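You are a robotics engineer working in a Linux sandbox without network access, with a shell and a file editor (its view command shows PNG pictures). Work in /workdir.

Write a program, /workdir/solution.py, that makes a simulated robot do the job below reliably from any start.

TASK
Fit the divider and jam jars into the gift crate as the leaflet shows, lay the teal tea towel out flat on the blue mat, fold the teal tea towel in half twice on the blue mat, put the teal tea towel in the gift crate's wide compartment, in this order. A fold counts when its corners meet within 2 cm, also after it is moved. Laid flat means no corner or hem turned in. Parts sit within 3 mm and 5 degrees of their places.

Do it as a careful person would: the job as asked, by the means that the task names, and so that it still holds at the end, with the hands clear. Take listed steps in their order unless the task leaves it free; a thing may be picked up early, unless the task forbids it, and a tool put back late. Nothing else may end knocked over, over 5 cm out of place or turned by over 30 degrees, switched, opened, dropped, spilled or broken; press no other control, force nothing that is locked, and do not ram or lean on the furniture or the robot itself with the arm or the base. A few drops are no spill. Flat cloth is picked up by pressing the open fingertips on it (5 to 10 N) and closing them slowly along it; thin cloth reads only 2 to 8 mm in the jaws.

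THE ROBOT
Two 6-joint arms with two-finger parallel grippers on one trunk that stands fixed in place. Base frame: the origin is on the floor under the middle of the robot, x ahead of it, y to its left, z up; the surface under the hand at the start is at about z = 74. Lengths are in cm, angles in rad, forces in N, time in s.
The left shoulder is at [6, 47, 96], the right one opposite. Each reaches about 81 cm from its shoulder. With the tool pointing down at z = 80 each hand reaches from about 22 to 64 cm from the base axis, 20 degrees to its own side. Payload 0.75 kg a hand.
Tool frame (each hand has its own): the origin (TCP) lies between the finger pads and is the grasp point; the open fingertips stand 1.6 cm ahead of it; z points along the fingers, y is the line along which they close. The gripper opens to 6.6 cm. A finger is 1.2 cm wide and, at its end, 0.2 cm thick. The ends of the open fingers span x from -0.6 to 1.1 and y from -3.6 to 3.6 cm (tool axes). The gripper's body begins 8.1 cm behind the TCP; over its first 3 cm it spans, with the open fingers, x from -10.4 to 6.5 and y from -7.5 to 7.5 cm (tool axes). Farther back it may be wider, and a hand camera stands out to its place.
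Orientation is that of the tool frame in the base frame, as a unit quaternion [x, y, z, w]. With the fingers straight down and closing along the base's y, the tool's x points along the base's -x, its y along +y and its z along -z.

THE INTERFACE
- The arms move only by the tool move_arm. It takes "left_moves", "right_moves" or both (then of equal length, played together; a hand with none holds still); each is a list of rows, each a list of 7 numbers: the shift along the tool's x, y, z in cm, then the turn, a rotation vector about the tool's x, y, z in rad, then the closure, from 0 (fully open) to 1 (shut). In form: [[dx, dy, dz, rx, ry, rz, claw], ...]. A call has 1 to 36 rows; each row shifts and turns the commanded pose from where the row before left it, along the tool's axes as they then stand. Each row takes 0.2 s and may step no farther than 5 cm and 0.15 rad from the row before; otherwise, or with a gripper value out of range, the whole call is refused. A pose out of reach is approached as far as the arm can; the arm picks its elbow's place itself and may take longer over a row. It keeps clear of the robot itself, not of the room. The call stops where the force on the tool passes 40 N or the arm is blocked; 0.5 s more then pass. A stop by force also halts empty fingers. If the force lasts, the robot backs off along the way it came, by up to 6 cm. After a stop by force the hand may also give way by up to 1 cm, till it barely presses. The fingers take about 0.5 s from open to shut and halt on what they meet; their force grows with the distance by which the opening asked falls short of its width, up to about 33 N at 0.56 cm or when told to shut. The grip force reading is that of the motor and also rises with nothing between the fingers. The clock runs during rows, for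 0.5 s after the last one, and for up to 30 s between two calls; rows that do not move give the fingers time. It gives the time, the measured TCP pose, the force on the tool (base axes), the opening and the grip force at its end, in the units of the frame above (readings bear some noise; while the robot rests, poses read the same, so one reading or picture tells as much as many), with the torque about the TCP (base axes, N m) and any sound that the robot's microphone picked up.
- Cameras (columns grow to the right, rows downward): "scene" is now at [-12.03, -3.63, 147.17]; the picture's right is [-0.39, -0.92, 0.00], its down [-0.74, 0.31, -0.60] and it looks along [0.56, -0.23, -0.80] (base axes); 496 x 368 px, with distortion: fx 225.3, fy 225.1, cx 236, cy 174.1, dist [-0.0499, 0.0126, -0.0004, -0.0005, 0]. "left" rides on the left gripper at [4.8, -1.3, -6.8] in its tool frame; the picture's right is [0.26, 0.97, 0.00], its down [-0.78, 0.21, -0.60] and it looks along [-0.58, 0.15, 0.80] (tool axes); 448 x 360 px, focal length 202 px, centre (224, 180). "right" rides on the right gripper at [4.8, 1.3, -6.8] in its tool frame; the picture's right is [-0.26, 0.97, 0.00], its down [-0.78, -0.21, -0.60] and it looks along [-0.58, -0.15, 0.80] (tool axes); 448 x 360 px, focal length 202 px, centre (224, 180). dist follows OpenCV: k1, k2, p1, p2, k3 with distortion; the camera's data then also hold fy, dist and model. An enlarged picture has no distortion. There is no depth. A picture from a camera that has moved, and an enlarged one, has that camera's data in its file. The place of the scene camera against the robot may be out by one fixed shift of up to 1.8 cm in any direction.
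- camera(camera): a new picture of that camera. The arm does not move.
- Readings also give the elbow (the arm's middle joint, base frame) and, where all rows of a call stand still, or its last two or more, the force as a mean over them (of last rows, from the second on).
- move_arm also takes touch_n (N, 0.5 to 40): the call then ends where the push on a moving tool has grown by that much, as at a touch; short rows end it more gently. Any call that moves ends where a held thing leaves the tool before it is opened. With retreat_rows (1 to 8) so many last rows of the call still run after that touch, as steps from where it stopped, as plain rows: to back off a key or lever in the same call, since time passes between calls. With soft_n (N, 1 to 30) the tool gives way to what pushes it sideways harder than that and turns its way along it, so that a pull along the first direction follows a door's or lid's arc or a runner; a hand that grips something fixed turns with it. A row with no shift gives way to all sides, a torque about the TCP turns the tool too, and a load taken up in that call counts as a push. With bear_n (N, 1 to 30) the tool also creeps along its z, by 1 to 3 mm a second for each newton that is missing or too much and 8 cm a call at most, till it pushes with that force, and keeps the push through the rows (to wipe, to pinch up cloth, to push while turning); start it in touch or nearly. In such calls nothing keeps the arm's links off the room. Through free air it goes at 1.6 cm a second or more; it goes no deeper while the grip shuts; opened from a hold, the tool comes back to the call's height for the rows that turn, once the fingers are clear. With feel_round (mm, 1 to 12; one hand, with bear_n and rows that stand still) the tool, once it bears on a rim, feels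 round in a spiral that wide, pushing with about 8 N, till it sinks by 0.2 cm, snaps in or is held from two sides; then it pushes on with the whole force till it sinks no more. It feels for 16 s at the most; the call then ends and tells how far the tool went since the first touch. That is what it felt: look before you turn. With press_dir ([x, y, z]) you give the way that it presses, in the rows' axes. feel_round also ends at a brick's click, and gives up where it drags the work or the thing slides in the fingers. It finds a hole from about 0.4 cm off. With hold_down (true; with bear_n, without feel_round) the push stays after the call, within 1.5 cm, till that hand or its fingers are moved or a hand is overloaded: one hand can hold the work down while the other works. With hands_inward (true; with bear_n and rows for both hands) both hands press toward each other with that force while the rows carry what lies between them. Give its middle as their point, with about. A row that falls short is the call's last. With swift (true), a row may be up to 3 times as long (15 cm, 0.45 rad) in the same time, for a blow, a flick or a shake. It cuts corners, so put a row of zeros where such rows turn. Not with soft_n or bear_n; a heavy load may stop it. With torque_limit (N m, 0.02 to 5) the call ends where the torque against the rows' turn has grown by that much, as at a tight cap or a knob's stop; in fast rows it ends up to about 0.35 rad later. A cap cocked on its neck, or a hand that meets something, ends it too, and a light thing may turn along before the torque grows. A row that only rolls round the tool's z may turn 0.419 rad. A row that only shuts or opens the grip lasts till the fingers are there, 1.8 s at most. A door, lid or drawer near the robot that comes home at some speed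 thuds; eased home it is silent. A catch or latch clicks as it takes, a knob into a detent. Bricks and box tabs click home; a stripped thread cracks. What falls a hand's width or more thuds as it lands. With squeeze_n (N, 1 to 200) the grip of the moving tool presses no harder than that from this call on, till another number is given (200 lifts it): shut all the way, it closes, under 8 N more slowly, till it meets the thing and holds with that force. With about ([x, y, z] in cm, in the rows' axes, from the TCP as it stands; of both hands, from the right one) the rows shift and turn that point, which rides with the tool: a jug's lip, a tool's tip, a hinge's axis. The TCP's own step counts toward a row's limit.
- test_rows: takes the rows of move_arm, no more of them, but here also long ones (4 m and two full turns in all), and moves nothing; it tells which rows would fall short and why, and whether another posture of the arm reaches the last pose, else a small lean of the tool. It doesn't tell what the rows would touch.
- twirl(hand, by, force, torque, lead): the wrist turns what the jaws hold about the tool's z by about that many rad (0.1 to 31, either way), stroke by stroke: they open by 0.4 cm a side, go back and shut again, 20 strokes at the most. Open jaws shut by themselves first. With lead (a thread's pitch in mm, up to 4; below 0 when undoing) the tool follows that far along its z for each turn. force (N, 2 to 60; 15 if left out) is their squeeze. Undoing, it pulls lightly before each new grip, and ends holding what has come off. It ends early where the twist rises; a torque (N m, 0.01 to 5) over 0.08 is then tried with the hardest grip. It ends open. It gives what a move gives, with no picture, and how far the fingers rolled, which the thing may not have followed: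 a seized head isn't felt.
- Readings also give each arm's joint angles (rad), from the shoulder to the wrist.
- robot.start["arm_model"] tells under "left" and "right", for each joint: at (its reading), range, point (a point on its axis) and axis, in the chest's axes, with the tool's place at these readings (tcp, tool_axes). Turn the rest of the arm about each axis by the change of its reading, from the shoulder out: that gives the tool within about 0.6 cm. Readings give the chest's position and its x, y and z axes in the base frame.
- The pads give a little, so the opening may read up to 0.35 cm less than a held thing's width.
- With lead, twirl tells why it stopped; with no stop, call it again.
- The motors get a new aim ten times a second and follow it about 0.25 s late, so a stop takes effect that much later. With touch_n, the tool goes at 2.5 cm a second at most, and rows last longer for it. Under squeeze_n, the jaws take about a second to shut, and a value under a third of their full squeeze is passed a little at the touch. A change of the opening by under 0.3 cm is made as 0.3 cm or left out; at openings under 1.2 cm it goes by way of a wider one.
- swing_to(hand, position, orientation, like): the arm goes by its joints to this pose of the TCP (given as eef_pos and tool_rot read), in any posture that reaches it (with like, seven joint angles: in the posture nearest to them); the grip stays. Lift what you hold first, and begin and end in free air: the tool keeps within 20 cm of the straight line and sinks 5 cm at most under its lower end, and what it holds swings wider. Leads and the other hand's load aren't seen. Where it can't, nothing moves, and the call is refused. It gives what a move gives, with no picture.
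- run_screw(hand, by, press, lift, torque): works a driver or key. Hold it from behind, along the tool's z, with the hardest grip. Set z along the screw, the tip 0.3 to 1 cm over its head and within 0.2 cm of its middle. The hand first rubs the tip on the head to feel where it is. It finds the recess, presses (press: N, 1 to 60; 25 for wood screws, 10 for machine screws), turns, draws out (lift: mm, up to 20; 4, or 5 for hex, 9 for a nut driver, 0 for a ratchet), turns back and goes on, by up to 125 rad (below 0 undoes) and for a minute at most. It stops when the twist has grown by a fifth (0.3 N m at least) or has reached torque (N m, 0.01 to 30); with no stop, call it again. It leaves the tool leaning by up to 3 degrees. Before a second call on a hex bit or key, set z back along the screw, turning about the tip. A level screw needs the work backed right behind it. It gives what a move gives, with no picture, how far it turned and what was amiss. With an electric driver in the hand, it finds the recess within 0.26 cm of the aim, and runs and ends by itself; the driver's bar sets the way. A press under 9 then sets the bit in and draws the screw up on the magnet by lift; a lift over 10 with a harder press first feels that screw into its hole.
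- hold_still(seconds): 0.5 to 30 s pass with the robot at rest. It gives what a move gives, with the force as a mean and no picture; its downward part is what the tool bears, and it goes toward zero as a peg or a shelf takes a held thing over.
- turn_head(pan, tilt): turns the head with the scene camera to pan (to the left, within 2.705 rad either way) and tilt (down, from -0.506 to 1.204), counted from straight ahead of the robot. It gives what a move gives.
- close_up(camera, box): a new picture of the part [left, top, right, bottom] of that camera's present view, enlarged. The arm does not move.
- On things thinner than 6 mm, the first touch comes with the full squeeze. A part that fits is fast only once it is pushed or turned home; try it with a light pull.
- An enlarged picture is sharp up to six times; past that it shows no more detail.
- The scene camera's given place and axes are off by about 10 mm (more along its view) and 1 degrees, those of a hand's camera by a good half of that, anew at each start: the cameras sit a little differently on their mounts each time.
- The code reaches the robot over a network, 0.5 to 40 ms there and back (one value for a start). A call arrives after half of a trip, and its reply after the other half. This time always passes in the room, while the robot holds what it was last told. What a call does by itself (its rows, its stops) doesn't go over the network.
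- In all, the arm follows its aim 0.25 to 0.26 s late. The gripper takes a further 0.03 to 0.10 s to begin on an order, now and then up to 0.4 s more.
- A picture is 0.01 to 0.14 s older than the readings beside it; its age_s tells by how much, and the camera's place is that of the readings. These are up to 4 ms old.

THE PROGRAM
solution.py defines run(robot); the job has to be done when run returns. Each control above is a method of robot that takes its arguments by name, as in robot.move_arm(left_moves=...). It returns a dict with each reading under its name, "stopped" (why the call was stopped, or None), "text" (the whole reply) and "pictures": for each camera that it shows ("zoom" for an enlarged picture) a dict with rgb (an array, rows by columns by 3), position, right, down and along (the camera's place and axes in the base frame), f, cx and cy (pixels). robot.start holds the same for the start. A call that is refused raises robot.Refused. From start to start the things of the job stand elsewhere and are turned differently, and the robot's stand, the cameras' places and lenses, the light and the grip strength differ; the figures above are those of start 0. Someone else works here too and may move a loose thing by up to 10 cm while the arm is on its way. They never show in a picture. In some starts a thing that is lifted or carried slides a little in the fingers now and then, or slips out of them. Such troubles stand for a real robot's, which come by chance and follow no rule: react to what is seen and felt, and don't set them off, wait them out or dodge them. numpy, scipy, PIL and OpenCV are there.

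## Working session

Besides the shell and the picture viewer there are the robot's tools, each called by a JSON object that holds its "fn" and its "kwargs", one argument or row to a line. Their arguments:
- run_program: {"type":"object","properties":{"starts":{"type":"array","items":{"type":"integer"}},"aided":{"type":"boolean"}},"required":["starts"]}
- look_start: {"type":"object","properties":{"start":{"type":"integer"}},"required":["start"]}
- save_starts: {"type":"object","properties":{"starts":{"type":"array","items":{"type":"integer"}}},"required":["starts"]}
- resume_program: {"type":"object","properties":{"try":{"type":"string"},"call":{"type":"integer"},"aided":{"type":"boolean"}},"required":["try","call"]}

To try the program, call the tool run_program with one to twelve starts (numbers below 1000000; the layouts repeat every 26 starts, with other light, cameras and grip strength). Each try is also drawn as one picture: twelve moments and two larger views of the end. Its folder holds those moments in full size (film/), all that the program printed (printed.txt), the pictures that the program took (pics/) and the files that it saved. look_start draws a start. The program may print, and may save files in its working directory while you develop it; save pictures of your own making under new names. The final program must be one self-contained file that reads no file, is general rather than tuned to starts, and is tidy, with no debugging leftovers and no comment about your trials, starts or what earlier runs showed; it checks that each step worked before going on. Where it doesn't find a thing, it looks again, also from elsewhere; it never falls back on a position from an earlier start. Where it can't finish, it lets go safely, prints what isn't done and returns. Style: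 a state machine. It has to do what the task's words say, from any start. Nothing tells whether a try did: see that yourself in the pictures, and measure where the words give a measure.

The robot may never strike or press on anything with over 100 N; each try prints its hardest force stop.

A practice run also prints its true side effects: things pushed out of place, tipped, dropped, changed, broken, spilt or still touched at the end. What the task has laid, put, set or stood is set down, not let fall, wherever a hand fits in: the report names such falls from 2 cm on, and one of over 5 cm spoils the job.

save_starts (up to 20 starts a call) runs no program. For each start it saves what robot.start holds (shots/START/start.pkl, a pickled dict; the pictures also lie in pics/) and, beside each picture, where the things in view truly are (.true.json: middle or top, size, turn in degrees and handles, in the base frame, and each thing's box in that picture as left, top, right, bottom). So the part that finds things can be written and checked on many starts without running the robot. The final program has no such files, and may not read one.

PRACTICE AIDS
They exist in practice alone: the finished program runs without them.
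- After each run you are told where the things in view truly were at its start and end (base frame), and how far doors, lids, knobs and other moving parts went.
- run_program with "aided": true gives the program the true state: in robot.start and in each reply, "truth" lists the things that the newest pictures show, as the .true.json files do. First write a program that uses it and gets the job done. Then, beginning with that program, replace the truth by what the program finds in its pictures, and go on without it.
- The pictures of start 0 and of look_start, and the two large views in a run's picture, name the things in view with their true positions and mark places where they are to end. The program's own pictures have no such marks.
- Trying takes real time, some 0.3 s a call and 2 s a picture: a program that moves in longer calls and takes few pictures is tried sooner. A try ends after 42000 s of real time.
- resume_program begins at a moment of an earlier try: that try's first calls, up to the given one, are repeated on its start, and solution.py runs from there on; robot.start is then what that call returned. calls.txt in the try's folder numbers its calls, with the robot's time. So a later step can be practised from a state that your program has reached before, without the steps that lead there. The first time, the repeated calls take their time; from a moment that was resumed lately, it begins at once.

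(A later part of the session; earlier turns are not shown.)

```bash
cd /workdir && cat src/20_vision.py src/40_crate_vision.py
```

```text
# ---------------------------------------------------------------- pictures

class View:
    """A picture without distortion and the pose of the camera that took it (axes: right, down, along)."""

    def __init__(self, picture, pose=None):
        self.rgb = picture["rgb"].astype(np.float32)
        self.f, self.centre = picture["f"], np.array([picture["cx"], picture["cy"]], float)
        axes = np.array([picture["right"], picture["down"], picture["along"]], float).T
        self.given = Pose(picture["position"], Rotation.from_matrix(axes).as_matrix())
        self.pose = pose or self.given
        self.clear = np.ones(self.rgb.shape[:2], np.float32)

    def project(self, points, pose=None):
        p = (pose or self.pose).inv()(points)
        return self.centre + self.f * p[..., :2] / np.maximum(p[..., 2:], 0.1)

    def rays(self, pixels):
        """Directions in the camera's own axes."""
        p = (np.asarray(pixels, float) - self.centre) / self.f
        return np.concatenate([p, np.ones_like(p[..., :1])], axis=-1)

    def onto(self, pixels, z=TABLE_Z, pose=None):
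        """Where these pixels lie on the level plane at height z."""
        pose = pose or self.pose
        d = self.rays(pixels) @ pose.R.T
        return pose.p[:2] + d[..., :2] * (z - pose.p[2]) / np.minimum(d[..., 2:], -0.02)

    def sample(self, image, pixels):
        pixels = np.asarray(pixels, np.float32)
        flat = pixels.reshape(-1, pixels.shape[-2] if pixels.ndim > 2 else 1, 2)
        values = cv2.remap(image, flat[..., 0], flat[..., 1], cv2.INTER_LINEAR)
        return values.reshape(pixels.shape[:-1] + image.shape[2:])

    def hide(self, points):
        """Marks as hidden what the convex body with these corners covers."""
        depth = self.pose.inv()(points)[:, 2] - 0.5
        cuts = [a + (b - a) * da / (da - db) for a, da in zip(points, depth) for b, db in zip(points, depth) if da > 0 > db]
        if depth.max() > 0:
            corners = self.project(np.array([*points[depth > 0], *cuts]))
            cv2.fillConvexPoly(self.clear, cv2.convexHull(corners.astype(np.int32)), 0)

    def sees(self, pixels):
        return self.sample(self.clear, pixels) > 0.99


def plan_points(centre, half, pitch):
    """The points of a raster that covers centre ± half; its first axis runs along x."""
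    axes = [c + np.arange(-h, h + pitch / 2, pitch) for c, h in zip(centre, half)]
    return np.stack(np.meshgrid(*axes, indexing="ij"), axis=-1)


def disc(radius):
    return cv2.getStructuringElement(cv2.MORPH_ELLIPSE, (2 * int(radius) + 1,) * 2)


def opened(mask, radius):
    return cv2.morphologyEx(mask.astype(np.uint8), cv2.MORPH_OPEN, disc(radius)) > 0


def closed(mask, radius):
    return cv2.morphologyEx(mask.astype(np.uint8), cv2.MORPH_CLOSE, disc(radius)) > 0


# ---------------------------------------------------------------- the mat, whose grid calibrates cameras and arms

MAT_HALF = np.array([21.0, 26.0])
GRID = 2.0


def is_blue(rgb):
    r, g, b = np.moveaxis(cv2.GaussianBlur(rgb, (0, 0), 1.5), -1, 0)
    return (b - g > 0.13 * b) & (b > 60) & (g > 0.98 * r)


def is_pale(rgb):
    return (np.ptp(rgb, axis=-1) < 0.25 * rgb.max(axis=-1)) & (rgb[..., 1] > 90)


def find_mat(view):
    """The mat's middle: the place where its outline holds the most blue and the least bare table."""
    pitch = 0.5
    points = plan_points((45.0, 0.0), MAT_HALF + 25, pitch)
    top = view.sample(view.rgb, view.project(at(points, TABLE_Z)))
    blue = is_blue(top)
    votes = blue.astype(np.float32) - opened(is_pale(top) & ~blue, 1.5 / pitch)
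    score = cv2.boxFilter(votes, -1, tuple((2 * MAT_HALF[::-1] / pitch + 1).astype(int)),
                          borderType=cv2.BORDER_CONSTANT)
    return points[np.unravel_index(score.argmax(), score.shape)] if score.max() > 0.15 else None


def mat_cell(views, mat):
    """The shift by whole grid cells that puts the mat's outline where these views show it."""
    normals = np.repeat([[1, 0], [-1, 0], [0, 1], [0, -1]], 50, axis=0)
    outline = mat + MAT_HALF * (normals + np.abs(normals[:, ::-1]) * np.tile(np.linspace(-1, 1, 50), 4)[:, None])
    shifts = plan_points((0, 0), (4 * GRID,) * 2, GRID).reshape(-1, 2)
    score = np.zeros(len(shifts))
    for view in views:
        blue, pale = (mask.astype(np.float32) for mask in (is_blue(view.rgb), is_pale(view.rgb)))
        inner, outer = (view.project(at(outline + shifts[:, None] + d * normals, TABLE_Z)) for d in (-0.8, 0.8))
        score += np.sum(view.sample(blue, inner) * view.sample(pale, outer) - view.sample(blue, outer), axis=1)
    return shifts[score.argmax()]


def grid_points(view, mat):
    """Pixels on the mat's lines, the axis (0 or 1) that each one fixes, and a pixel's size along that axis."""
    blue = ndimage.binary_erosion(closed(is_blue(view.rgb), 3), iterations=3)
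    grey = view.rgb[..., 0] + view.rgb[..., 1]
    xx, xy, yy = (ndimage.gaussian_filter(grey, 1.1, order=o) for o in ((0, 2), (1, 1), (2, 0)))
    ridge = np.maximum(np.hypot((xx - yy) / 2, xy) - (xx + yy) / 2, 0) * blue
    line = blue & (ridge > np.percentile(ridge[blue], 85)) if blue.any() else blue
    angle = np.arctan2(*(cv2.GaussianBlur(t * ridge, (0, 0), 1.5)[line] for t in (-2 * xy, yy - xx))) / 2
    pixels, normal = np.argwhere(line)[:, ::-1].astype(float), along(angle).T
    points = view.onto(pixels)
    way = np.abs(unit(view.onto(pixels + across(normal.T).T) - points))
    axis = way.argmin(axis=1)
    size = np.abs(view.onto(pixels + normal) - points)[np.arange(len(axis)), axis]
    keep = (way.max(axis=1) > 0.92) & (size < 0.33) & np.all(np.abs(points - mat) < MAT_HALF + 1, axis=1)
    return pixels[keep][::2], axis[keep][::2], size[keep][::2]


def fit_grid(view, mat):
    """The camera's pose from the mat's lines, taken in the grid cell nearest to view.pose; None if they don't show."""
    pixels, axis, size = grid_points(view, mat)
    if len(pixels) < 300:
        return None

    def off_line(pose, use):
        value = view.onto(pixels[use], pose=pose)[np.arange(use.sum()), axis[use]] - (mat + MAT_HALF)[axis[use]]
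        return (value + GRID / 2) % GRID - GRID / 2

    points = view.onto(pixels)
    radius = max((np.linalg.norm(points - seed, axis=1) for seed in points[::20]), key=lambda r: (r < 4).sum())
    phase = [np.angle(np.exp(2j * np.pi / GRID * off_line(view.pose, (radius < 4) & (axis == k))).sum())
             for k in (0, 1)]
    start, x = view.pose.shifted(at(phase, 0) * -GRID / (2 * np.pi)), np.zeros(6)
    for reach in (4, 6, 9, 13, 19, 28, 70):
        use = radius < reach
        fit = least_squares(lambda x: np.r_[off_line(start.nudged(x), use) / np.hypot(size[use], 0.03),
                                            x[:3] / 0.02, x[3:] / 0.5], x, loss="cauchy", f_scale=1.5, max_nfev=12)
        x = fit.x
    if np.mean(np.abs(fit.fun) < 1.2) < 0.7:
        return None
    pose = start.nudged(x)
    return pose.shifted(at(GRID * np.round((view.pose.p - pose.p) / GRID), 0))


def fit_arm(arm, given_mount, shots):
    """Sets the arm's joint offsets, base shift and camera mount from (joints, reading, camera pose) of some views."""
    spread = np.repeat([0.006, 0.04, 2.0, 0.008, 0.5], 3)

    def misfit(x):
        arm.offsets, arm.base, arm.mount = x[:6], x[6:9], given_mount.nudged(x[9:])
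        errors = [seen.offset_from(arm.true_pose(q, reading) @ arm.mount) for q, reading, seen in shots]
        return np.r_[(np.array(errors) / np.repeat([0.002, 0.05], 3)).ravel(), x / spread]

    spread[0], spread[8] = 0.025, 0.15
    return np.median(np.abs(misfit(least_squares(misfit, np.zeros(15), loss="soft_l1", x_scale=spread).x)))


# ---------------------------------------------------------------- edge models

class Edges:
    """Points on a thing's edges, each with its tangent, the way to its inner side and the colour that side gains."""

    def __init__(self, parts, channels=lambda rgb: rgb):
        self.points, self.tangents, self.normals, self.colours = (np.concatenate(c) for c in zip(*parts))
        self.channels = channels

    @staticmethod
    def line(a, b, normal, colour, count=45):
        return (np.linspace(a, b, count), *(np.tile(v, (count, 1)) for v in (unit(np.subtract(b, a)), normal, colour)))

    @staticmethod
    def arc(centre, radius, outward, colour, angles=np.arange(0, 2 * np.pi, np.pi / 12)):
        spokes = at(along(angles).T, 0)
        return centre + radius * spokes, np.cross(UP, spokes), outward * spokes, np.tile(colour, (len(angles), 1))

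    def best_of(self, view, poses, gap):
        """The one of these poses at which the colours `gap` cm to either side of the edges differ the most."""
        image = self.channels(cv2.GaussianBlur(view.rgb, (0, 0), 1.0))
        inner, outer = (view.project(np.array([pose(self.points + d * self.normals) for pose in poses]))
                        for d in (gap, -gap))
        gain = np.sum((view.sample(image, inner) - view.sample(image, outer)) * self.colours, axis=-1)
        return poses[np.sum(np.tanh(gain / 50) * view.sees(inner) * view.sees(outer), axis=1).argmax()]

    def match(self, view, pose, reach):
        """For the points in view: the strongest edge within `reach` pixels, the way across it, and its strength."""
        pixels = view.project(pose(self.points))
        tangent, normal = (view.project(pose(self.points + 0.05 * v)) - pixels for v in (self.tangents, self.normals))
        way = across(unit(tangent).T).T
        way *= np.sign(np.sum(way * normal, axis=1))[:, None]
        steps = np.arange(-reach - 1, reach + 1.01, 0.5)
        track = pixels[:, None] + steps[:, None] * way[:, None]
        profile = view.sample(self.channels(cv2.GaussianBlur(view.rgb, (0, 0), 0.7)), track)
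        gain = np.einsum("nsc,nc->ns", profile[:, 2:] - profile[:, :-2], self.colours)
        best = np.clip((gain * np.exp(-0.5 * (steps[1:-1] / reach) ** 2)).argmax(axis=1), 1, len(steps) - 4)
        before, peak, after = (gain[np.arange(len(best)), best + k] for k in (-1, 0, 1))
        shift = steps[best + 1] + 0.25 * np.clip((after - before) / (2 * peak - before - after + 1e-9), -2, 2)
        seen = view.sees(track).all(axis=1) & (view.pose.inv()(pose(self.points))[:, 2] > 2)
        return self.points[seen], (pixels + shift[:, None] * way)[seen], way[seen], peak[seen]

    def fit(self, view, pose_of, spread, reaches):
        """The pose pose_of(x), x within about `spread` of zero, that fits best, and the share of the edges found."""
        x = np.zeros(len(spread))
        for reach in reaches:
            points, pixels, way, strength = self.match(view, pose_of(x), reach)
            weight = (strength > 8) * reach / np.sqrt(10 + len(points) / 10)

            def errors(x):
                return np.sum((view.project(pose_of(x)(points)) - pixels) * way, axis=1)

            def misfit(x):
                e = errors(x) * 3 / reach
                return np.r_[2 * weight * np.sign(e) * np.sqrt(np.log1p(e * e)), x / spread]

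            x = least_squares(misfit, x, x_scale=spread, max_nfev=10).x
        return pose_of(x), np.sum((weight > 0) & (np.abs(errors(x)) < 1)) / max(len(points), 0.1 * len(self.points))


def level_pose(xy, yaw):
    return Pose(at(xy, TABLE_Z), rot_z(yaw))


def hue_of(rgb):
    """Hue (rad), saturation and value."""
    hue, saturation, value = np.moveaxis(cv2.cvtColor(rgb, cv2.COLOR_RGB2HSV), -1, 0)
    return np.radians(hue), saturation, value


def has_colour(rgb, hue, spread, saturation):
    h, s, v = hue_of(rgb)
    return (np.abs(wrap(h - np.radians(hue))) < np.radians(spread)) & (s > saturation) & (v > 50)


# ---------------------------------------------------------------- the crate, in its own frame: x leads from rack to wide compartment

CRATE_HALF = np.array([14.75, 14.2])
CRATE_WALL, CRATE_FLOOR, CRATE_RIM = 0.7, 0.6, 4.2
RACK_TOP, RACK_EDGE = 2.6, -8.3
POCKET_RADIUS = 2.4
POCKETS = np.array([[-11.15, 5.3 * k] for k in range(-2, 3)])
SLOT_X, POST_TOP = -7.6, 3.8
WIDE_X, WIDE_HALF = 3.55, np.array([10.55, 13.5])
DIVIDER = np.array([1.2, 26.8, 4.8])
LID_RADIUS, JAR_HEIGHT = 2.06, 6.8
LID_TOP, DIVIDER_TOP = CRATE_FLOOR + JAR_HEIGHT, CRATE_FLOOR + DIVIDER[2]
WOOD = (40, 19, 0.22)
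DARK_WOOD = (14, 9, 0.4)
LID_COLOURS = {"red": lambda r, g, b: r - np.maximum(g, b) - 2 * np.abs(g - b),
               "yellow": lambda r, g, b: g - b - 1.5 * np.abs(r - g),
               "green": lambda r, g, b: g - np.maximum(r, b),
               "purple": lambda r, g, b: 2 * np.minimum(b - r, r - g),
               "pink": lambda r, g, b: 1.5 * (np.minimum(r, b) - g) - 4 * np.maximum(b - np.minimum(r + 5, 1.55 * g), 0)}


def likeness(rgb, colour):
    return np.maximum(LID_COLOURS[colour](*np.moveaxis(rgb, -1, 0)), -20)


def crate_edges():
    parts = [Edges.line([RACK_EDGE, -12, RACK_TOP], [RACK_EDGE, 12, RACK_TOP], [-1, 0, 0], (1, 1, 0))]
    parts += [Edges.arc(at(pocket, RACK_TOP), POCKET_RADIUS, 1, (1, 1, 0)) for pocket in POCKETS]
    for out in np.array([[1, 0], [0, 1], [-1, 0], [0, -1]]):
        for inset, side, colour in ((0, -1, (1, 1, -1)), (CRATE_WALL, 1, (1, 1, 0))):
            middle, half = out * (CRATE_HALF - inset), across(out) * (CRATE_HALF - 1.2)
            parts.append(Edges.line(at(middle - half, CRATE_RIM), at(middle + half, CRATE_RIM), at(side * out, 0), colour))
    return Edges(parts)


CRATE_EDGES = crate_edges()


def guess_crate(view):
    """Rough poses that the crate may have, from the patch of wood that it makes; a filled rack can be missing from it."""
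    pitch = 0.5
    points = plan_points((48.0, -10.0), (32, 70), pitch)
    top = view.sample(view.rgb, view.project(at(points, TABLE_Z + CRATE_RIM / 2)))
    wood = closed(opened(has_colour(top, *WOOD), 1), 2)
    labels, count = ndimage.label(opened(ndimage.binary_fill_holes(wood), 1.2 / pitch))
    for k in range(count):
        middle, size, angle = cv2.minAreaRect(points[labels == k + 1].astype(np.float32))
        if 21 < min(size) and 25 < max(size) < 40:
            return [level_pose(middle, np.radians(angle + 90 * quarter)) @ Pose([x, 0, 0])
                    for quarter in range(4) for x in (0, -3.2)]
    return []


def fit_crate(view, guesses, reach, least):
    """The crate's pose within `reach` cm of a guess; None if less than the share `least` of its edges shows."""
    poses = [level_pose(xy, guess.yaw + a) for guess in guesses for a in np.linspace(-0.025, 0.025, 5) * reach ** 2
             for xy in plan_points(guess.p[:2], (reach, reach), reach / 4).reshape(-1, 2)]
    crate = CRATE_EDGES.best_of(view, poses, 0.1 + reach / 8)

    def pose_of(x):
        return view.pose.nudged(x[3:]) @ view.pose.inv() @ crate.nudged(np.r_[0, 0, x[2], x[:2], 0])

    pose, share = CRATE_EDGES.fit(view, pose_of, np.array([0.3, 0.3, 0.02] + [0.003] * 3 + [0.12] * 3), (4, 3, 2, 2))
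    fit_crate.share = share  # DBG
    return pose if share > least else None


def cylinder(radius, low, high):
    ring = radius * along(np.arange(12) * np.pi / 6).T
    return np.r_[at(ring, low), at(ring, high)]


JAR_BODY = cylinder(2.45, -JAR_HEIGHT, 0.1)
DIVIDER_BODY = np.array([[x, y, z] for x in (-0.7, 0.7) for y in (-13.4, 13.4) for z in (-DIVIDER[2], 0.1)])


def shows_lid(view, colour, lid):
    face = view.sample(view.rgb, view.project(lid(at(plan_points((0, 0), (1.2, 1.2), 0.3), 0))))
    return likeness(face, colour).mean() > 15


def fit_lid(view, colour, lid, shifts, spread):
    """The pose of the lid's top face, within `spread` of the given one under one of the shifts; None if it is not there."""
    away = heading(-lid.inv()(view.pose.p))
    edges = Edges([Edges.arc(np.zeros(3), LID_RADIUS, -1, (1,), away + np.linspace(-1.6, 1.6, 40))],
                  lambda rgb: likeness(rgb, colour)[..., None])
    lid = edges.best_of(view, [lid @ Pose(shift) for shift in shifts], 0.15)
    pose, share = edges.fit(view, lambda x: lid @ Pose(x), np.array(spread), (4, 2, 2))
    fit_lid.share = share  # DBG
    return pose if share > 0.65 and shows_lid(view, colour, pose) else None


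def standing_lid(view, colour, lid, reach, spread_z):
    return fit_lid(view, colour, lid, at(plan_points((0, 0), (reach, reach), 0.12).reshape(-1, 2), 0), (0.3, 0.3, spread_z))


def spot_filter(image, radius):
    return cv2.GaussianBlur(image, (0, 0), 0.55 * radius) - cv2.GaussianBlur(image, (0, 0), 1.2 * radius)


def find_lids(view, crate):
    """The lid of each jar that stands upright in or near the crate."""
    pitch = 0.25
    points = plan_points(crate.p[:2], (28, 28), pitch)
    top = view.sample(view.rgb, view.project(at(points, TABLE_Z + LID_TOP)))
    lids, free = {}, np.ones(points.shape[:2])
    for colour in LID_COLOURS:
        score = spot_filter(likeness(top, colour), LID_RADIUS / pitch) * free
        xy = points[np.unravel_index(score.argmax(), score.shape)]
        lid = standing_lid(view, colour, Pose(at(xy, TABLE_Z + LID_TOP), crate.R), 1.5, 0.03)
        if lid:
            lids[colour] = lid
            free *= np.linalg.norm(points - lid.p[:2], axis=-1) > 2.5
    return lids


def shows_divider(view, pose):
    pixels = view.project(pose(np.linspace([0, -12.5, 0], [0, 12.5, 0], 50)))
    face = view.sample(cv2.GaussianBlur(view.rgb, (0, 0), 1.0), pixels[:, None])
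    hue, saturation, _ = hue_of(face)
    seen = view.sees(pixels)
    shows_divider.dbg = np.degrees(wrap(hue[seen, 0])), saturation[seen, 0]  # DBG
    return np.sum(seen & (np.abs(wrap(hue[:, 0] - 0.2)) < 0.25) & (saturation[:, 0] > 0.12)) > max(0.7 * seen.sum(), 10)


def find_divider(view, crate, height=DIVIDER_TOP):
    """The divider where it stands on its edge in or near the crate, with its top at this height."""
    points = plan_points(crate.p[:2], (28, 28), 0.25)
    top = view.sample(view.rgb, view.project(at(points, TABLE_Z + height)))
    labels, count = ndimage.label(opened(has_colour(top, *DARK_WOOD), 1))
    if not count:
        return None
    patch = points[labels == np.argmax(np.bincount(labels.ravel())[1:]) + 1]
    middle, yaw = patch.mean(axis=0), heading(np.linalg.eigh(np.cov(patch.T))[1][:, 0])
    yaw = crate.yaw + wrap(2 * (yaw - crate.yaw)) / 2
    middle = middle + unit((crate.p - view.pose.p)[:2])
    poses = [level_pose(middle, yaw + a) @ Pose([x, y, height]) for x in np.arange(-2.4, 2.5, 0.2)
             for y in np.arange(-3, 3.1, 0.5) for a in np.linspace(-0.2, 0.2, 17)]
    eye, parts = poses[len(poses) // 2].inv()(view.pose.p), []
    for side in (-1, 1):
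        x, y = side * DIVIDER[:2] / 2
        face_shows = side * (eye[0] - x) > 0
        parts += [Edges.line([x, -0.98 * y, 0], [x, 0.98 * y, 0], [-side, 0, 0], (0.6, 0.6, 0.6) if face_shows else (1, -2, 1)),
                  Edges.line([-0.3, y, 0], [0.3, y, 0], [0, -side, 0], (1, -2, 1), 4)]
    edges = Edges(parts)
    pose, share = edges.fit(view, edges.best_of(view, poses, 0.2).nudged, np.array([1e-3, 1e-3, 0.02, 0.3, 0.5, 0.03]),
                            (4, 3, 2, 2))
    find_divider.share = share  # DBG
    return pose if share > 0.4 and shows_divider(view, pose) else None


def locate_divider(views, crate):
    """The divider on the floor, on the rack or on the slots' posts, wherever two views agree best on its place."""

    def discord(pair):
        if not all(pair):
            return 1.2
        x, y, _ = np.abs(pair[0].inv()(pair[1].p))
        _, off_middle, height = np.abs(crate.inv()(pair[0].p))
        return x + 0.1 * min(y, 2) + 0.3 * min(off_middle, 2) + 0.07 * (height - DIVIDER_TOP)

    pairs = [[find_divider(view, crate, foot + DIVIDER[2]) for view in views] for foot in (CRATE_FLOOR, RACK_TOP, POST_TOP)]
    dbg('divider at', [[d and np.r_[crate.inv()(d.p), wrap(d.yaw - crate.yaw)] for d in pair] for pair in pairs])  # DBG
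    first, second = min(pairs, key=discord)
    return first or second


def between_walls(divider):
    """The divider's pose in the crate, bounded along its length by the little play that the side walls leave it."""
    x, y, z = divider.p
    play = max(0, WIDE_HALF[1] - 0.07 - np.abs(divider.R[1, :2]) @ DIVIDER[:2] / 2)
    return Pose([x, np.clip(y, -play, play), z], divider.R) if abs(x) < CRATE_HALF[0] and abs(y) < 3 else divider


def read_leaflet(view):
    """The lids' colours in the order of POCKETS, from a drawing of the filled rack; None if there is none in view."""
    images = [likeness(view.rgb, colour) for colour in LID_COLOURS]
    score = np.max([spot_filter(image, 4) for image in images], axis=0)
    peaks = np.argwhere(score == ndimage.maximum_filter(score, 7))
    spots = peaks[np.argsort(-score[tuple(peaks.T)])[:120], ::-1].astype(float)
    wood, best, plan = has_colour(view.rgb, *WOOD).astype(np.float32), 5.0, None
    for first, last in itertools.combinations(spots, 2):
        step = (last - first) / 4
        gaps = np.linalg.norm(np.linspace(first, last, 5)[:, None] - spots, axis=-1)
        if not 6 < np.linalg.norm(step) < 30 or gaps.min(axis=1).max() > 0.25 * np.linalg.norm(step):
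            continue
        row = spots[gaps.argmin(axis=1)]
        votes = np.array([view.sample(image, row) for image in images]).T
        places, order = linear_sum_assignment(-votes)
        left, right = (view.sample(wood, row[1:4] + side * 2.5 * across(step)).mean() for side in (1, -1))
        if votes[places, order].min() > best and abs(left - right) > 0.6:
            best, plan = votes[places, order].min(), [list(LID_COLOURS)[k] for k in order[::1 if left > right else -1]]
    return plan
```

```bash
cd /workdir && cat src/60_towel_vision.py src/70_folder.py
```

```text
# ---------------------------------------------------------------- the towel as seen from above

TOWEL = np.array([45.0, 33.0])
CLOTH_Z = TABLE_Z + 0.1
CHECK, STRIPE = 5.85, 2.0
FIRST_STRIPE = {True: 5.6, False: 4.05}
QUADRANTS = np.array([[1, 1], [-1, 1], [-1, -1], [1, -1]])


def is_teal(rgb):
    r, g, b = np.moveaxis(rgb, -1, 0)
    return (g - r > 0.3 * g) & (np.abs(g - b) < 0.45 * (g - r)) & (g > 40)


def teal_at(view, points):
    pixels = view.project(points)
    return is_teal(view.sample(cv2.GaussianBlur(view.rgb, (0, 0), 0.7), pixels)) & view.sees(pixels)


def rumpled_share(teal, pitch):
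    """The share of the cloth on this raster in which the checks do not keep to straight rows and columns."""
    shares = []
    for angle in range(-12, 13):
        checks = ndimage.rotate(opened(teal, 1), angle, order=0)
        cloth = closed(checks, 1.6 / pitch)
        regular = np.outer(*(checks.sum(axis=k) > 0.4 * cloth.sum(axis=k) for k in (1, 0)))
        shares.append(opened((regular != checks) & cloth, 1).sum() / max(cloth.sum(), 1))
    return min(shares)


class Corner:
    """A point of the outline that looks like a corner of the towel. `sides` lead away from it, backward and forward
    along the outline; `hems` tells for each whether it is white, as two of the towel's four edges are."""

    def __init__(self, index, p, sides, score, hems):
        self.index, self.p, self.sides, self.score, self.hems = index, p, sides, score, hems
        self.inward = unit(sides.sum(axis=0))


class Cloth:
    """The towel's mask and outline (anticlockwise, a point every STEP cm) on a raster of the table top."""
    PITCH, STEP = 0.15, 0.25

    def __init__(self, points, top, mask):
        self.points, self.mask, self.teal = points, mask, is_teal(top)
        self.top = top  # DBG
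        self.tealness = (top[..., 1] - top[..., 0]) / (top[..., 1] + 1)
        self.outline = self.trace()

    def trace(self):
        contour = max(cv2.findContours(self.mask.astype(np.uint8), cv2.RETR_EXTERNAL, cv2.CHAIN_APPROX_NONE)[0], key=len)
        line = ndimage.gaussian_filter1d(self.points[contour[:, 0, 1], contour[:, 0, 0]], 1.0, axis=0, mode="wrap")
        if cv2.contourArea(line.astype(np.float32), oriented=True) < 0:
            line = line[::-1]
        run = np.cumsum(np.linalg.norm(line - np.roll(line, 1, axis=0), axis=1))
        return np.array([np.interp(np.arange(0, run[-1], self.STEP), run, v, period=run[-1]) for v in line.T]).T

    def sample(self, image, xy):
        cells = np.moveaxis((np.asarray(xy) - self.points[0, 0]) / self.PITCH, -1, 0)
        return ndimage.map_coordinates(image.astype(np.float32), cells, order=1)

    def surroundings(self):
        """The middle and half size of a box around the cloth."""
        low, high = self.outline.min(axis=0), self.outline.max(axis=0)
        return (low + high) / 2, (high - low) / 2 + 6

    def reach_along(self, starts, way):
        """How far the cloth's edge lies beyond these points."""
        steps = np.arange(-6, 10, 0.1)
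        inside = self.sample(self.mask, starts[:, None] + steps[:, None] * way) > 0.5
        return float(np.median(np.where(inside, steps, steps[0]).max(axis=1)))

    def near_side(self, y):
        """The x at which the checks end toward the robot, within half a check of this y."""
        checks = self.points[self.teal & self.mask]
        return np.percentile(checks[np.abs(checks[:, 1] - y) < CHECK / 2, 0], 3) - 0.55

    def corners(self):
        """The outline's sharp points, those whose checks run as at a corner of the towel first."""
        back, ahead = (unit(np.roll(self.outline, k * int(2.5 / self.STEP), axis=0) - self.outline) for k in (1, -1))
        bend = wrap(np.arctan2(*ahead.T[::-1]) - np.arctan2(*-back.T[::-1]))
        peaks = np.flatnonzero((bend > 0.7) & (bend == ndimage.maximum_filter1d(bend, int(4 / self.STEP), mode="wrap")))
        return sorted((self.corner_at(k) for k in peaks), key=lambda corner: -corner.score)

    def corner_near(self, xy):
        corner = min(self.corners(), key=lambda corner: dist(corner.p, xy), default=None)
        if corner is None or dist(corner.p, xy) > 5:
            raise Retry("a corner of the towel is not where it was")
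        return corner

    def corner_at(self, index):
        p, n = self.outline[index], len(self.outline)
        sides = np.array([unit(self.outline[(index + k * int(3.5 / self.STEP)) % n]
                               - self.outline[(index + k * int(0.75 / self.STEP)) % n]) for k in (-1, 1)])
        grid = plan_points((3.4, 3.4), (3.2, 3.2), 0.2)
        best = (-1.0, None)
        for turns in itertools.product((-0.2, 0, 0.2), repeat=2):
            axes = np.array([along(heading(side) + a) for side, a in zip(sides, turns)])
            patch = self.sample(np.clip(self.tealness, 0.15, 0.5), p + grid @ axes).ravel()
            for hems, *scales in itertools.product(itertools.product((True, False), repeat=2), *[(0.85, 1.0)] * 2):
                stripes = [np.abs(wrap((grid[..., k] / scales[k] - FIRST_STRIPE[hems[k]]) * 2 * np.pi / CHECK))
                           < np.pi * STRIPE / CHECK for k in (0, 1)]
                white = (stripes[0] | stripes[1]).ravel()
                score = -unit(patch - patch.mean()) @ unit(white - white.mean())
                best = max(best, (score - 0.15 * np.abs(turns).sum() - 0.3 * (2 - sum(scales)), hems))
        return Corner(index, p, sides, *best)

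    def rectangle(self, size=None):
        """The level pose (x along the longer side) and size of the rectangle that fits the outline best."""
        middle, sides, angle = cv2.minAreaRect(self.outline.astype(np.float32))
        yaw = np.radians(angle) + np.pi / 2 * (sides[1] > sides[0])

        def misfit(x):
            local = level_pose(x[:2], x[2]).inv()(at(self.outline, TABLE_Z))[:, :2]
            return np.max(np.abs(local) - (x[3:] if size is None else size) / 2, axis=1)

        x = least_squares(misfit, np.r_[middle, yaw, max(sides), min(sides)], loss="cauchy", f_scale=0.3).x
        return level_pose(x[:2], x[2]), x[3:]

    def quad(self, way):
        """The outermost points [near, far] at the start and at the end of the cloth, which runs along `way`."""
        return np.array([[self.outline[np.argmax(self.outline @ (end * way + side * across(way)))]
                          for side in (-1, 1)] for end in (-1, 1)])

    def flaw(self, pose, size):
        """How far at the most the outline and this rectangle stray from each other."""
        local = pose.inv()(at(self.outline, TABLE_Z))[:, :2]
        corners = np.linalg.norm(local[:, None] - QUADRANTS * size / 2, axis=-1).min(axis=0)
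        return max(np.abs(np.max(np.abs(local) - size / 2, axis=1)).max(), corners.max() - 0.3)

    def edges(self):
        """The lengths of its two ends and of its two sides, and how far it is from being a rectangle."""
        pose, size = self.rectangle()
        quad = self.quad(along(pose.yaw))
        return [dist(*end) for end in quad], [dist(*side) for side in quad.swapaxes(0, 1)], self.flaw(pose, size)

    def is_flat(self, short, uneven=1.6):
        """Whether it lies open with no edge much shorter than the towel's."""
        ends, sides, flaw = self.edges()
        return min(ends) > TOWEL[1] - short and min(sides) > TOWEL[0] - short - 1 and flaw < uneven

    def is_folded(self, times):
        """Corners that miss each other make the folded towel longer or wider by half of their gap."""
        ends, sides, flaw = self.edges()
        return abs(max(ends) - TOWEL[1] / 2) < 1.2 and abs(max(sides) - TOWEL[0] / times) < 1.4 and flaw < 1.6


def find_cloth(view, mat, centre, half):
    """The towel within centre ± half: its teal checks, with the white between and around them."""
    pitch = Cloth.PITCH
    points = plan_points(centre, half, pitch)
    pixels = view.project(at(points, CLOTH_Z))
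    seen, top = view.sees(pixels), view.sample(cv2.GaussianBlur(view.rgb, (0, 0), 0.7), pixels)
    teal = opened(is_teal(top) & seen, 2)
    if not teal.any():
        return None
    beyond = np.max(np.abs(view.onto(pixels) - mat) - MAT_HALF, axis=-1)
    on_mat, on_table = (beyond < -0.3) & seen, (beyond > 0.3) & seen
    near = ndimage.distance_transform_edt(~teal) * pitch < np.where(on_mat, 2.8, 1.7)
    near &= ~has_colour(top, *WOOD[:2], 0.35)
    bare = (on_table & ~near & is_pale(top)).astype(np.float32)
    table, weight = (cv2.blur(image, (80, 80)) for image in (top[..., 1] * bare, bare))
    mask = closed(teal | near & (top[..., 1] * weight > 1.14 * table), 1.5 / pitch)
    if np.any(on_mat & ~near):
        blueness = (top[..., 2] - top[..., 1]) / (top[..., 2] + top[..., 1] + 1)
        limit = (np.median(blueness[on_mat & ~near]) + np.median(blueness[mask])) / 2
        mask = np.where(on_mat, near & (blueness < limit), mask & (blueness < limit))
    mask = closed(mask, 2) | closed(mask, 2.5 / pitch) & on_table
    labels, count = ndimage.label(opened(ndimage.binary_fill_holes(mask), 2))
    mask = labels == np.argmax(np.bincount(labels[teal], minlength=count + 2)[1:]) + 1
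    return Cloth(points, top, mask) if mask.sum() * pitch ** 2 > 10 else None


# ---------------------------------------------------------------- handling the towel

HAND_BODY = np.array([[x, side * y, z] for side in (-1, -0.5, 0, 0.5, 1) for x, y, z in (
    (-10.4, 4, -8.1), (-7, 4, -8.1), (-3, 7.5, -8.1), (3, 7.5, -8.1), (6.5, 2.5, -8.1), (5.5, 2.5, -6.0))])
EMPTY = 0.07
LEAFLET_FRONT = 65.0
EASY_REACH, FAR_REACH = 54.5, 63.0
LANDING = ((-1.5, 4.5), (0.5, 2.6), (0.4, 1.6), (0, 0.5))
STROKE_ROLL = 0.02
INSET, OVERHANG, WIPE_LAG = 6.0, 2.4, 1.0
RIGHTWARD = np.array([0.0, -1.0])
SCOOP = ((1.3, 0.2, 0.25, 6), (3, 2, 0.6, 6), (3.2, 0.4, 0.7, 5.5), (3, 0.3, 0.8, 4.5))


def lean_of(pose):
    return float(np.arccos(np.clip(-pose.R[2, 2], -1, 1)))


def lowest_edge(pose):
    """Where along the tool's x the fingertips bear on the mat."""
    return float(np.interp(pose.R[2, 0], [-0.06, 0.06], [1.1, -0.6]))


def routes_of(stops):
    """Turns a series of {arm: pose} into {arm: poses}."""
    stops = list(stops)
    return {arm: [stop[arm] for stop in stops] for arm in stops[0]}


class CornerGrip:
    """A way to pinch a corner. The outer fingertip starts at `start` from its tip and sweeps along `inward`, which
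    is a mix of the corner's two edges."""

    def __init__(self, arm, corner, mix, side):
        self.arm, self.tip, self.inward = arm, corner.p, unit(mix @ corner.sides)
        self.start, self.bite = (1.7 - 0.7 * np.array(mix)) @ corner.sides, 4.0 if all(mix) else 4.5
        self.yaw = heading(self.inward) + side * np.pi / 2
        self.cost = None

    def spot(self, tip, spin):
        return tip + rot_z(spin)[:2, :2] @ (self.start + self.bite * self.inward)


class Folder(Packer):
    """Spreads and folds the towel. Heights are those of the fingertips over the mat."""

    def __init__(self, robot):
        super().__init__(robot)
        self.cloth = self.fetched = None

    # -- looking

    def survey_towel(self):
        self.park()
        centre, half = np.array([47.0, -5.0]), np.array([30.0, 60.0])
        self.cloth = self.search(lambda view: find_cloth(view, self.mat, centre, half), centre, half)
        if self.cloth is None:
            raise Retry("the towel is not in view")
        self.sight_cloth(*self.cloth.surroundings())
        return self.cloth

    def sight_cloth(self, centre, half):
        cloth = find_cloth(self.survey(centre, half), self.mat, centre, half)
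        if cloth is None:
            raise Retry("the towel is not where it was")
        self.cloth = cloth

    def teal_on_mat(self, points):
        """Which points of a raster on the mat show teal."""
        low, high = points.min(axis=(0, 1)), points.max(axis=(0, 1))
        return teal_at(self.survey((low + high) / 2, np.maximum((high - low) / 2, 12)), at(points, CLOTH_Z))

    def table_edge(self, x):
        """The y at which the table ends to the left of the mat: there the picture falls off to the darker floor."""
        centre, half = (x, self.mat[1] + MAT_HALF[1] + 20), (8, 14)
        view, points = self.survey(centre, half), plan_points(centre, half, 0.1)
        red = np.median(view.sample(view.rgb[..., 0], view.project(at(points, TABLE_Z))), axis=0)
        return points[0, ndimage.gaussian_filter1d(red, 2, order=1).argmin(), 1]

    def check_unmoved(self):
        outside = ndimage.distance_transform_edt(~self.cloth.mask & ~self.cloth.teal) * Cloth.PITCH > 0.8
        strayed = np.sum(opened(self.teal_on_mat(self.cloth.points), 2) & outside) * Cloth.PITCH ** 2
        dbg('  strayed %.1f' % strayed)  # DBG
        if strayed > 8:
            raise Retry("the towel is not where it was")

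    # -- poses

    def is_clear(self, pose):
        """Whether the gripper's body stays off the trunk, the crate with its jars, and the leaflet behind the mat."""
        body = pose(HAND_BODY)
        x, y, height = (self.crate.inv()(body)).T
        crate_top = np.select([np.abs(x - POCKETS[0, 0]) < LID_RADIUS + 1, np.abs(x - SLOT_X) < 2],
                              [LID_TOP, DIVIDER_TOP], CRATE_RIM)
        return not np.any((body[:, 0] < TRUNK_FRONT + 1) & (body[:, 2] < TRUNK_TOP + 0.8)
                          | (body[:, 0] > LEAFLET_FRONT + 0.4 * height) & (body[:, 1] < 21)
                          | (np.abs(x) < CRATE_HALF[0] + 1) & (np.abs(y) < CRATE_HALF[1] + 1) & (height < crate_top + 0.8))

    def tool(self, arm, xy, height, yaw, lean=(0.0, 0.0), level=False):
        """The pose that has the fingertips at this place, pitched about the closing line if something is in its way."""
        for pitch in sorted(np.linspace(-0.25, 0.25, 11), key=abs):
            pose = arm.reach(at(xy, CLOTH_Z + height), yaw, lean + pitch * along(yaw), level, 0.08 if height < 1 else 0.03)
            if pose and self.is_clear(pose):
                return pose.raised(-lowest_edge(pose) * pose.R[2, 0])
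        raise Retry("the towel is out of reach")

    def blade(self, arm, xy, height, inward, roll, width):
        """The pose, rolled back from `inward`, that has the lower fingertip at this place."""
        tip = at(xy, CLOTH_Z + height) + at(inward * np.cos(roll), np.sin(roll)) * width / 2
        yaw = heading(across(inward) * np.sign(across(inward)[0]))
        for lean in np.arange(0, 0.5, 0.02):
            R = turn(np.cross(at(inward, 0), UP) * roll) @ pointing_down(yaw, lean * along(yaw))
            pose = Pose(tip - FINGERTIP * R[:, 2], R)
            if arm.margin(pose) > 0.04 and arm.inverse(pose)[2] > 0.9 and self.is_clear(pose):
                return pose.raised(-lowest_edge(pose) * R[2, 0])
        raise Retry("the towel is out of reach")

    def held_corner(self, grip, tip, height, spin):
        """The tool's pose with the pinched corner's tip over `tip`, turned by `spin` from how it lay."""
        return self.tool(grip.arm, grip.spot(tip, spin), height, grip.yaw + spin, level=height < 3)
< truncated lines 296-471 >
...lide_corner(self, arm, corner, goal):
        """Wipes a corner over the mat under the fingertips, which leaves no crease in it."""
        spin = wrap(heading(corner.p - goal) - heading(corner.inward))
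        stops = [(corner.p + t * (goal - corner.p), 0, spin * t) for t in np.linspace(0, 1, 27)]
        grips = self.corner_grips(arm, corner, stops, [(1, 1)])
        if not grips:
            raise Retry("the towel is out of reach")
        grip, grip.bite, self.fetched = grips[0], 1.5, goal
        self.stroke([{arm: self.held_corner(grip, *stop)} for stop in stops], [1.5] * len(stops), 4)
        self.go(arm, arm.pose.raised(4))

    def draw_nearer(self, arm, corner):
        """Wipes the cloth next to a corner that is out of reach toward the shoulder."""
        spots = self.cloth.points[ndimage.distance_transform_edt(self.cloth.mask) * Cloth.PITCH > 2]
        beyond = np.maximum(np.linalg.norm(spots - arm.shoulder[:2], axis=1) - FAR_REACH, 0)
        spot = spots[np.argmin(np.linalg.norm(spots - corner.p, axis=1) + 10 * beyond)]
        self.wipe({arm: (spot, unit(arm.shoulder[:2] - spot) * min(8, dist(corner.p, arm.shoulder[:2]) + 2 - FAR_REACH))})

    def lay_plans(self, first, second, place, way):
        """Grips and stops for lifting the towel by two corners and laying it down along x (`way` is 1) or back."""
        drop, start = TOWEL[1] - 5, np.clip(place[0] - way * TOWEL[1] / 2, 27, 57)
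        end = place[0] + TOWEL[1] / 2 - 1.5 if way > 0 else min(place[0] - TOWEL[1] / 2 + 1.5, start - 29.5)
        chord, options = heading(second.p - first.p), []
        for corner, side in ((first, -1), (second, 1)):
            spin = wrap(way * np.pi / 2 - chord) + wrap(chord + np.pi / 2 + side * np.pi / 4 - heading(corner.inward))
            y = place[1] + way * side * (TOWEL[0] / 2 + 0.2)
            lift = [(corner.p + t * ((start, y) - corner.p), height, t * spin)
                    for t, height in ((0.05, 8), (0.5, 22), (1, drop + 3))]
            lay = [((x, y), height, spin) for x, height in (
                (start, drop + 1.5), (start + way * 10, drop - 3), (end - way * 11, drop / 2),
                *((end + way * x, height) for x, height in LANDING))]
            grips = self.corner_grips(self.left if way * side > 0 else self.right, corner, lift + lay,
                                      [(0, 1)[::side], (1, 1)])
            options.append([(grip, lift, lay) for grip in grips])
        return sorted(itertools.product(*options), key=lambda plan: sum(grip.cost for grip, _, _ in plan))

    def has_room(self, plan):
        """Whether the grippers' bodies stay well apart while they pinch their corners."""
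        first, second = (self.held_corner(grip, grip.tip, 0, 0)(np.r_[HAND_BODY, HAND_BODY - 6 * UP]) for grip, _, _ in plan)
        dbg('  test gap %.1f' % np.linalg.norm(first[:, None] - second, axis=-1).min())  # DBG
        return np.linalg.norm(first[:, None] - second, axis=-1).min() > 4.5

    def lay_out(self, plan):
        for grip, _, _ in plan:
            self.pinch_corner(grip)
        self.draw({grip.arm: [self.held_corner(grip, *stop) for stop in lift] for grip, lift, _ in plan}, 2.5)
        self.settle()
        self.draw({grip.arm: [self.held_corner(grip, *stop) for stop in lay] for grip, _, lay in plan}, 1.5)
        dbg_towel(self, 'laid'); [dbg_hand(self, grip.arm) for grip, _, _ in plan]  # DBG
        self.smooth_out(*(grip for grip, _, _ in plan))

    def free_place(self):
        """Where the towel's middle is to lie, its long side along y: on the mat and clear of the crate."""
        corners = QUADRANTS * CRATE_HALF
        rim = self.crate(at(np.linspace(corners, np.roll(corners, 1, axis=0), 30).reshape(-1, 2), 0))
        x = min(45.0, self.mat[0] + 3)
        edge = rim[np.abs(rim[:, 0] - x) < TOWEL[1] / 2 + 2, 1].max(initial=-np.inf)
        tightest = edge + 0.8 + TOWEL[0] / 2
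        return np.array([x, max(np.clip(max(-2, tightest + 1.2), self.mat[1] - 2.5, self.mat[1] + 2.5), tightest)])

    def corner_pairs(self):
        """Pairs of corners that seem to share a long edge, the likeliest first; the cloth lies to the left of it."""
        corners, pairs = self.cloth.corners(), []
        for first, second in itertools.permutations(corners, 2):
            run = {c: (c.index - first.index) % len(self.cloth.outline) * Cloth.STEP for c in corners}
            skipped = max([c.score for c in corners if 0 < run[c] < run[second]], default=0)
            score = (first.score + second.score + 0.1 * (first.hems[1] == second.hems[0]) - max(skipped - 0.4, 0)
                     - 0.03 * max(0, 30 - run[second], run[second] - 49) - 0.012 * max(0, 42 - run[second]))
            if not 30 < run[second] < min(35, 1.12 * dist(first.p, second.p)):
                pairs.append((score, first, second))
        return sorted(pairs, key=lambda pair: -pair[0])

    def spread_further(self):
        """Lays the towel out by two corners, or first brings one of them within reach or away from the other."""
        pairs = self.corner_pairs()[:3]
        if self.fetched is not None:
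            pairs.sort(key=lambda pair: dist(pair[1].p, self.fetched) > 3)
        self.fetched = None
        for _, first, second in pairs:
            way = 1 if along(heading(second.p - first.p) - 0.9)[0] > 0 else -1
            shoulder, x = self.right.shoulder[:2], np.clip(first.p[0] + 1, 31, 37)
            if way > 0 and first.p[0] < 50 and dist(first.p, shoulder) > EASY_REACH + 3:
                return self.slide_corner(self.left, first, np.array([x, shoulder[1] + np.sqrt(EASY_REACH ** 2 - (x - shoulder[0]) ** 2)]))
            plans = self.lay_plans(first, second, self.free_place(), way)
            for plan in filter(self.has_room, plans):
                return self.lay_out(plan)
            if plans and dist(first.p, second.p) < 28:
                return self.slide_corner(plans[0][0][0].arm, first, np.array([max(30, first.p[0] - 4), first.p[1] - 6 * way]))
            if not plans and way > 0 and dist(second.p, self.left.shoulder[:2]) > FAR_REACH:
                return self.draw_nearer(self.left, second)
        raise Retry("no two corners of the towel are within reach")

    def lying(self):
        """The cloth's middle, the way along it to the right, and its size."""
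        pose, size = self.cloth.rectangle()
        return pose.p[:2], along(pose.yaw) * -np.sign(np.sin(pose.yaw)), size

    def pull_taut(self):
        """Wipes the corners of the worse long edge apart and outward, which unrolls its hem and flattens humps."""
        middle, way = self.cloth.rectangle(TOWEL)[0].p[:2], self.lying()[1]
        axes = np.array([way, across(way)])

        def flaw(side):
            edge = middle + np.linspace((-1, side), (1, side), 40) * TOWEL / 2 @ axes
            return np.linalg.norm(edge[:, None] - self.cloth.outline, axis=-1).min(axis=1).max()

        side, pulls = max((-1, 1), key=flaw), {}
        for arm, end, corner in zip(self.arms, (-1, 1), self.cloth.quad(way)[:, (side + 1) // 2]):
            outward = axes * [[end], [side]]
            lack = np.maximum(TOWEL / 2 - outward @ (corner - middle), 0)
            pulls[arm] = corner - (2.2, 1.2) @ outward, (lack + (1.1, 0.5)) @ outward
        self.wipe(pulls)

    # -- folding

    def fold_lengthwise(self):
        """Lifts the towel by the middles of its short edges, so that it hangs doubled, and lays it down hems first."""
        left, right = self.cloth.quad(self.lying()[1]).mean(axis=1)
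        middle, way = (left + right) / 2, unit(right - left)

        def plan(option):
            flip, y = option

            def hands(middle, height, way=(0.0, -1.0), trail=0.0, stretch=0.15):
                half = np.multiply(way, dist(left, right) / 2 - 1.6 + stretch)
                return {arm: self.tool(arm, middle + side * half, height, heading(way) + yaw, -trail * across(way), True)
                        for arm, side, yaw in zip(self.arms, (-1, 1), (0, flip))}

            return hands(middle, 0, way, stretch=0), [hands(middle, 7, way), hands(middle, 17.5, way), hands((24, y), 17.5)], [
                hands((x, y), height, trail=trail) for x, height, trail in (
                    (24, 15.5, 0), (32.5, 12.5, 0.05), (38.75, 6.5, 0.3), (43, 2.5, 0.5), (45, 0.8, 0.5))]

        gather, lift, lay = first_that_works(plan, list(itertools.product((np.pi, 0), self.free_place()[1] + np.arange(6))))
        self.close_on(lambda _: gather, 5, 6)
        self.check_cloth(*self.arms)
        self.draw(routes_of(lift), 2.5)
        self.settle()
        self.draw(routes_of(lay), 1.5)
        dbg_towel(self, 'down')  # DBG
        self.slip_off(self.arms, along(0))

    def overhang(self, edge):
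        """Slides the strip to the left till its end juts over the table's edge; the hand ends beyond that."""
        middle, way, size = self.lying()
        arm, end = self.left, self.cloth.quad(way)[0].mean(axis=0)
        shift = np.array([0, edge + OVERHANG + WIPE_LAG - end[1]])
        self.wipe({arm: (end + (OVERHANG + 2.5) * way, shift)}, 27)
        self.go(arm, arm.pose.raised(6), self.blade(arm, (end[0], edge + 8), 5, RIGHTWARD, 1.2, 4), opening=4)
        self.sight_cloth(middle + shift, size[::-1] / 2 + 6)
        dbg_towel(self, 'over', False); dbg_cloth(self); dbg('  edge', round(edge, 2), self.mat, self.cloth.quad(self.lying()[1]).ravel())  # DBG

    def take_overhang(self, x, edge, jut):
        """Takes the jutting end by its faces, the lower finger rising under it."""
        arm, out = self.left, max(0.9, jut - 1.7)

        def pose(out, height, width):
            return self.blade(arm, (x, edge + out), height, RIGHTWARD, 1.2, width)

        self.go(arm, pose(7, 2, 4), pose(5, -2.5, 4), pose(0.7, -2.5, 4), step=1.0)
        self.glide(arm, pose, (0.7, -2.5, 4), (out, -0.4, 3), (out, -0.1, 0))
        dbg('pinch', arm.width, arm.tip); dbg_hand(self, arm, 'shut'); dbg_towel(self, 'held', False)  # DBG
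        self.check_cloth(arm)

    def fold_crosswise(self):
        """Rolls the strip's left end over onto its right one."""
        arm, height, (middle, _, size) = self.left, 5.0, self.lying()
        edge = self.table_edge(middle[0])
        self.overhang(edge)
        way = self.lying()[1]
        corner = self.cloth.quad(way)[1, 0]
        corner = corner + self.cloth.reach_along(corner + np.outer(np.arange(1, 5, 0.5), across(way)), way) * way
        near, corner[0] = self.cloth.near_side(edge - 2), self.cloth.near_side(corner[1] + 4)
        self.take_overhang(near + INSET, edge, corner[1] + size[0] - edge)
        start = arm.tip[:2]
        inset, bite = start[0] - near, size[0] - (corner - start) @ way
        end = corner + (inset - 0.3) * across(way) - (bite + 1.0) * way
        dbg('  near %.2f' % near, corner)  # DBG
        self.draw({arm: [self.blade(arm, start, 1, way, 0.8, 0), self.tool(arm, start + way, 2, heading(across(way)))]}, 1.5)
        dbg_hand(self, arm); dbg_towel(self, 'dragged', False); dbg('  inset %.1f lip %.1f' % (inset, bite), way)  # DBG

        def roll_to(stops, step):
            self.draw({arm: [self.tool(arm, xy, z, heading(across(way)), -trail * way) for xy, z, trail in stops]}, step)

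        roll_to([(start + 1.5 * way, 0.7 * height, 0.2), (start + 5 * way, height, 0.5), (start + 15 * way, height, 0.5),
                 (end - 10 * way, height, 0.4), (end - 2 * way, height, 0.3)], 1.5)
        for _ in range(4):
            self.sight_cloth(corner + inset * across(way), (14, 14))
            crept = self.cloth.reach_along(corner + np.outer(np.arange(1, 5, 0.5), across(way)), way) * way
            corner, end = corner + crept, end + crept
            dbg_towel(self, 'rolled', False); dbg_cloth(self); dbg('  crept', crept, corner)  # DBG
            if (end - arm.tip[:2]) @ way < 1.3:
                break
            roll_to([(end - 0.8 * way, height, 0.3)], 1.0)
        roll_to([(end, 1.2, 0.3)], 1.0)
        dbg_towel(self, 'down'); dbg_hand(self, arm)  # DBG
        self.slip_off([arm], way)

    # -- stowing

    def too_far_left(self):
        """By how much the folded towel juts over the mat's left edge or lies beyond the right hand's reach."""
        y = self.cloth.outline[:, 1]
        return max(y.max() - self.mat[1] - MAT_HALF[1], y.min() + 2)

    def slide_right(self):
        way = self.lying()[1]
        spot = self.cloth.quad(way)[1].mean(axis=0) - 4.5 * way
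        self.wipe({self.left: (spot, (self.too_far_left() + 1.5 + WIPE_LAG) * RIGHTWARD)}, 20)

    def stow_plan(self, offset):
        """Tool poses that lay the hanging towel along the wide compartment, and the way they lead. The towel's middle
        hangs `offset` cm toward the tool's yaw from the fingers."""
        arm, plans = self.right, []
        for side, facing in itertools.product((-1, 1), repeat=2):
            way = side * self.crate.R[:2, 1]
            try:
                poses = [self.tool(arm, self.crate([WIDE_X - facing * offset, side * y, 0]), CRATE_FLOOR + height,
                                   heading(facing * self.crate.R[:2, 0]), -trail * way) for y, height, trail in (
                    (-14, 30, 0), (-14, 23, 0), (-11, 19, 0), (-9, 17, 0), (-2, 9.5, 0.1), (5, 3, 0.2), (7, 1.2, 0.2))]
            except Retry:
                continue
            plans.append((abs(arm.inverse(poses[0])[5]) + 2 * (side == facing), poses, way))
        if not plans:
            raise Retry("the wide compartment is out of reach")
        return min(plans, key=lambda plan: plan[0])[1:]

    def stow(self):
        arm, way = self.right, self.lying()[1]
        near, far = self.cloth.quad(way)[1]
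        (hang, *lay), onward = self.stow_plan(dist(near, far) / 2 - INSET - 0.7)
        self.take_hems(arm, self.left, near, far, -way, 3.7)
        lift = [self.tool(arm, arm.tip[:2] - back * way, height, heading(across(way)))
                for back, height in ((0.5, 4), (5, 12), (10, 22), (10, 30))]
        self.lift_end(arm, lift[:2], near, way)
        self.draw({arm: [*lift[2:], hang]}, 1.5)
        self.settle()
        self.draw({arm: lay}, 1.2)
        dbg_towel(self, 'down'); dbg_hand(self, arm)  # DBG
        self.slip_off([arm], onward)

    def shows_stowed_towel(self, view):
        """Whether the towel lies smooth in the wide compartment, with nothing of it over the rim."""
        pitch = 0.2
        points = plan_points((WIDE_X, 0), WIDE_HALF + 6, pitch)
        outside = np.any(np.abs(points - (WIDE_X, 0)) > WIDE_HALF + 0.6, axis=-1)
        on_floor, on_rim = (teal_at(view, self.crate(at(points, z))) for z in (CRATE_FLOOR + 0.5, CRATE_RIM))
        dbg('stowed? %.0f %.1f %.3f' % (on_floor.sum() * 0.04, opened(on_rim & outside, 1).sum() * 0.04, rumpled_share(on_floor, pitch)))  # DBG
        return (on_floor.sum() * pitch ** 2 > 110 and opened(on_rim & outside, 1).sum() * pitch ** 2 < 4
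                and rumpled_share(on_floor, pitch) < 0.07)
```

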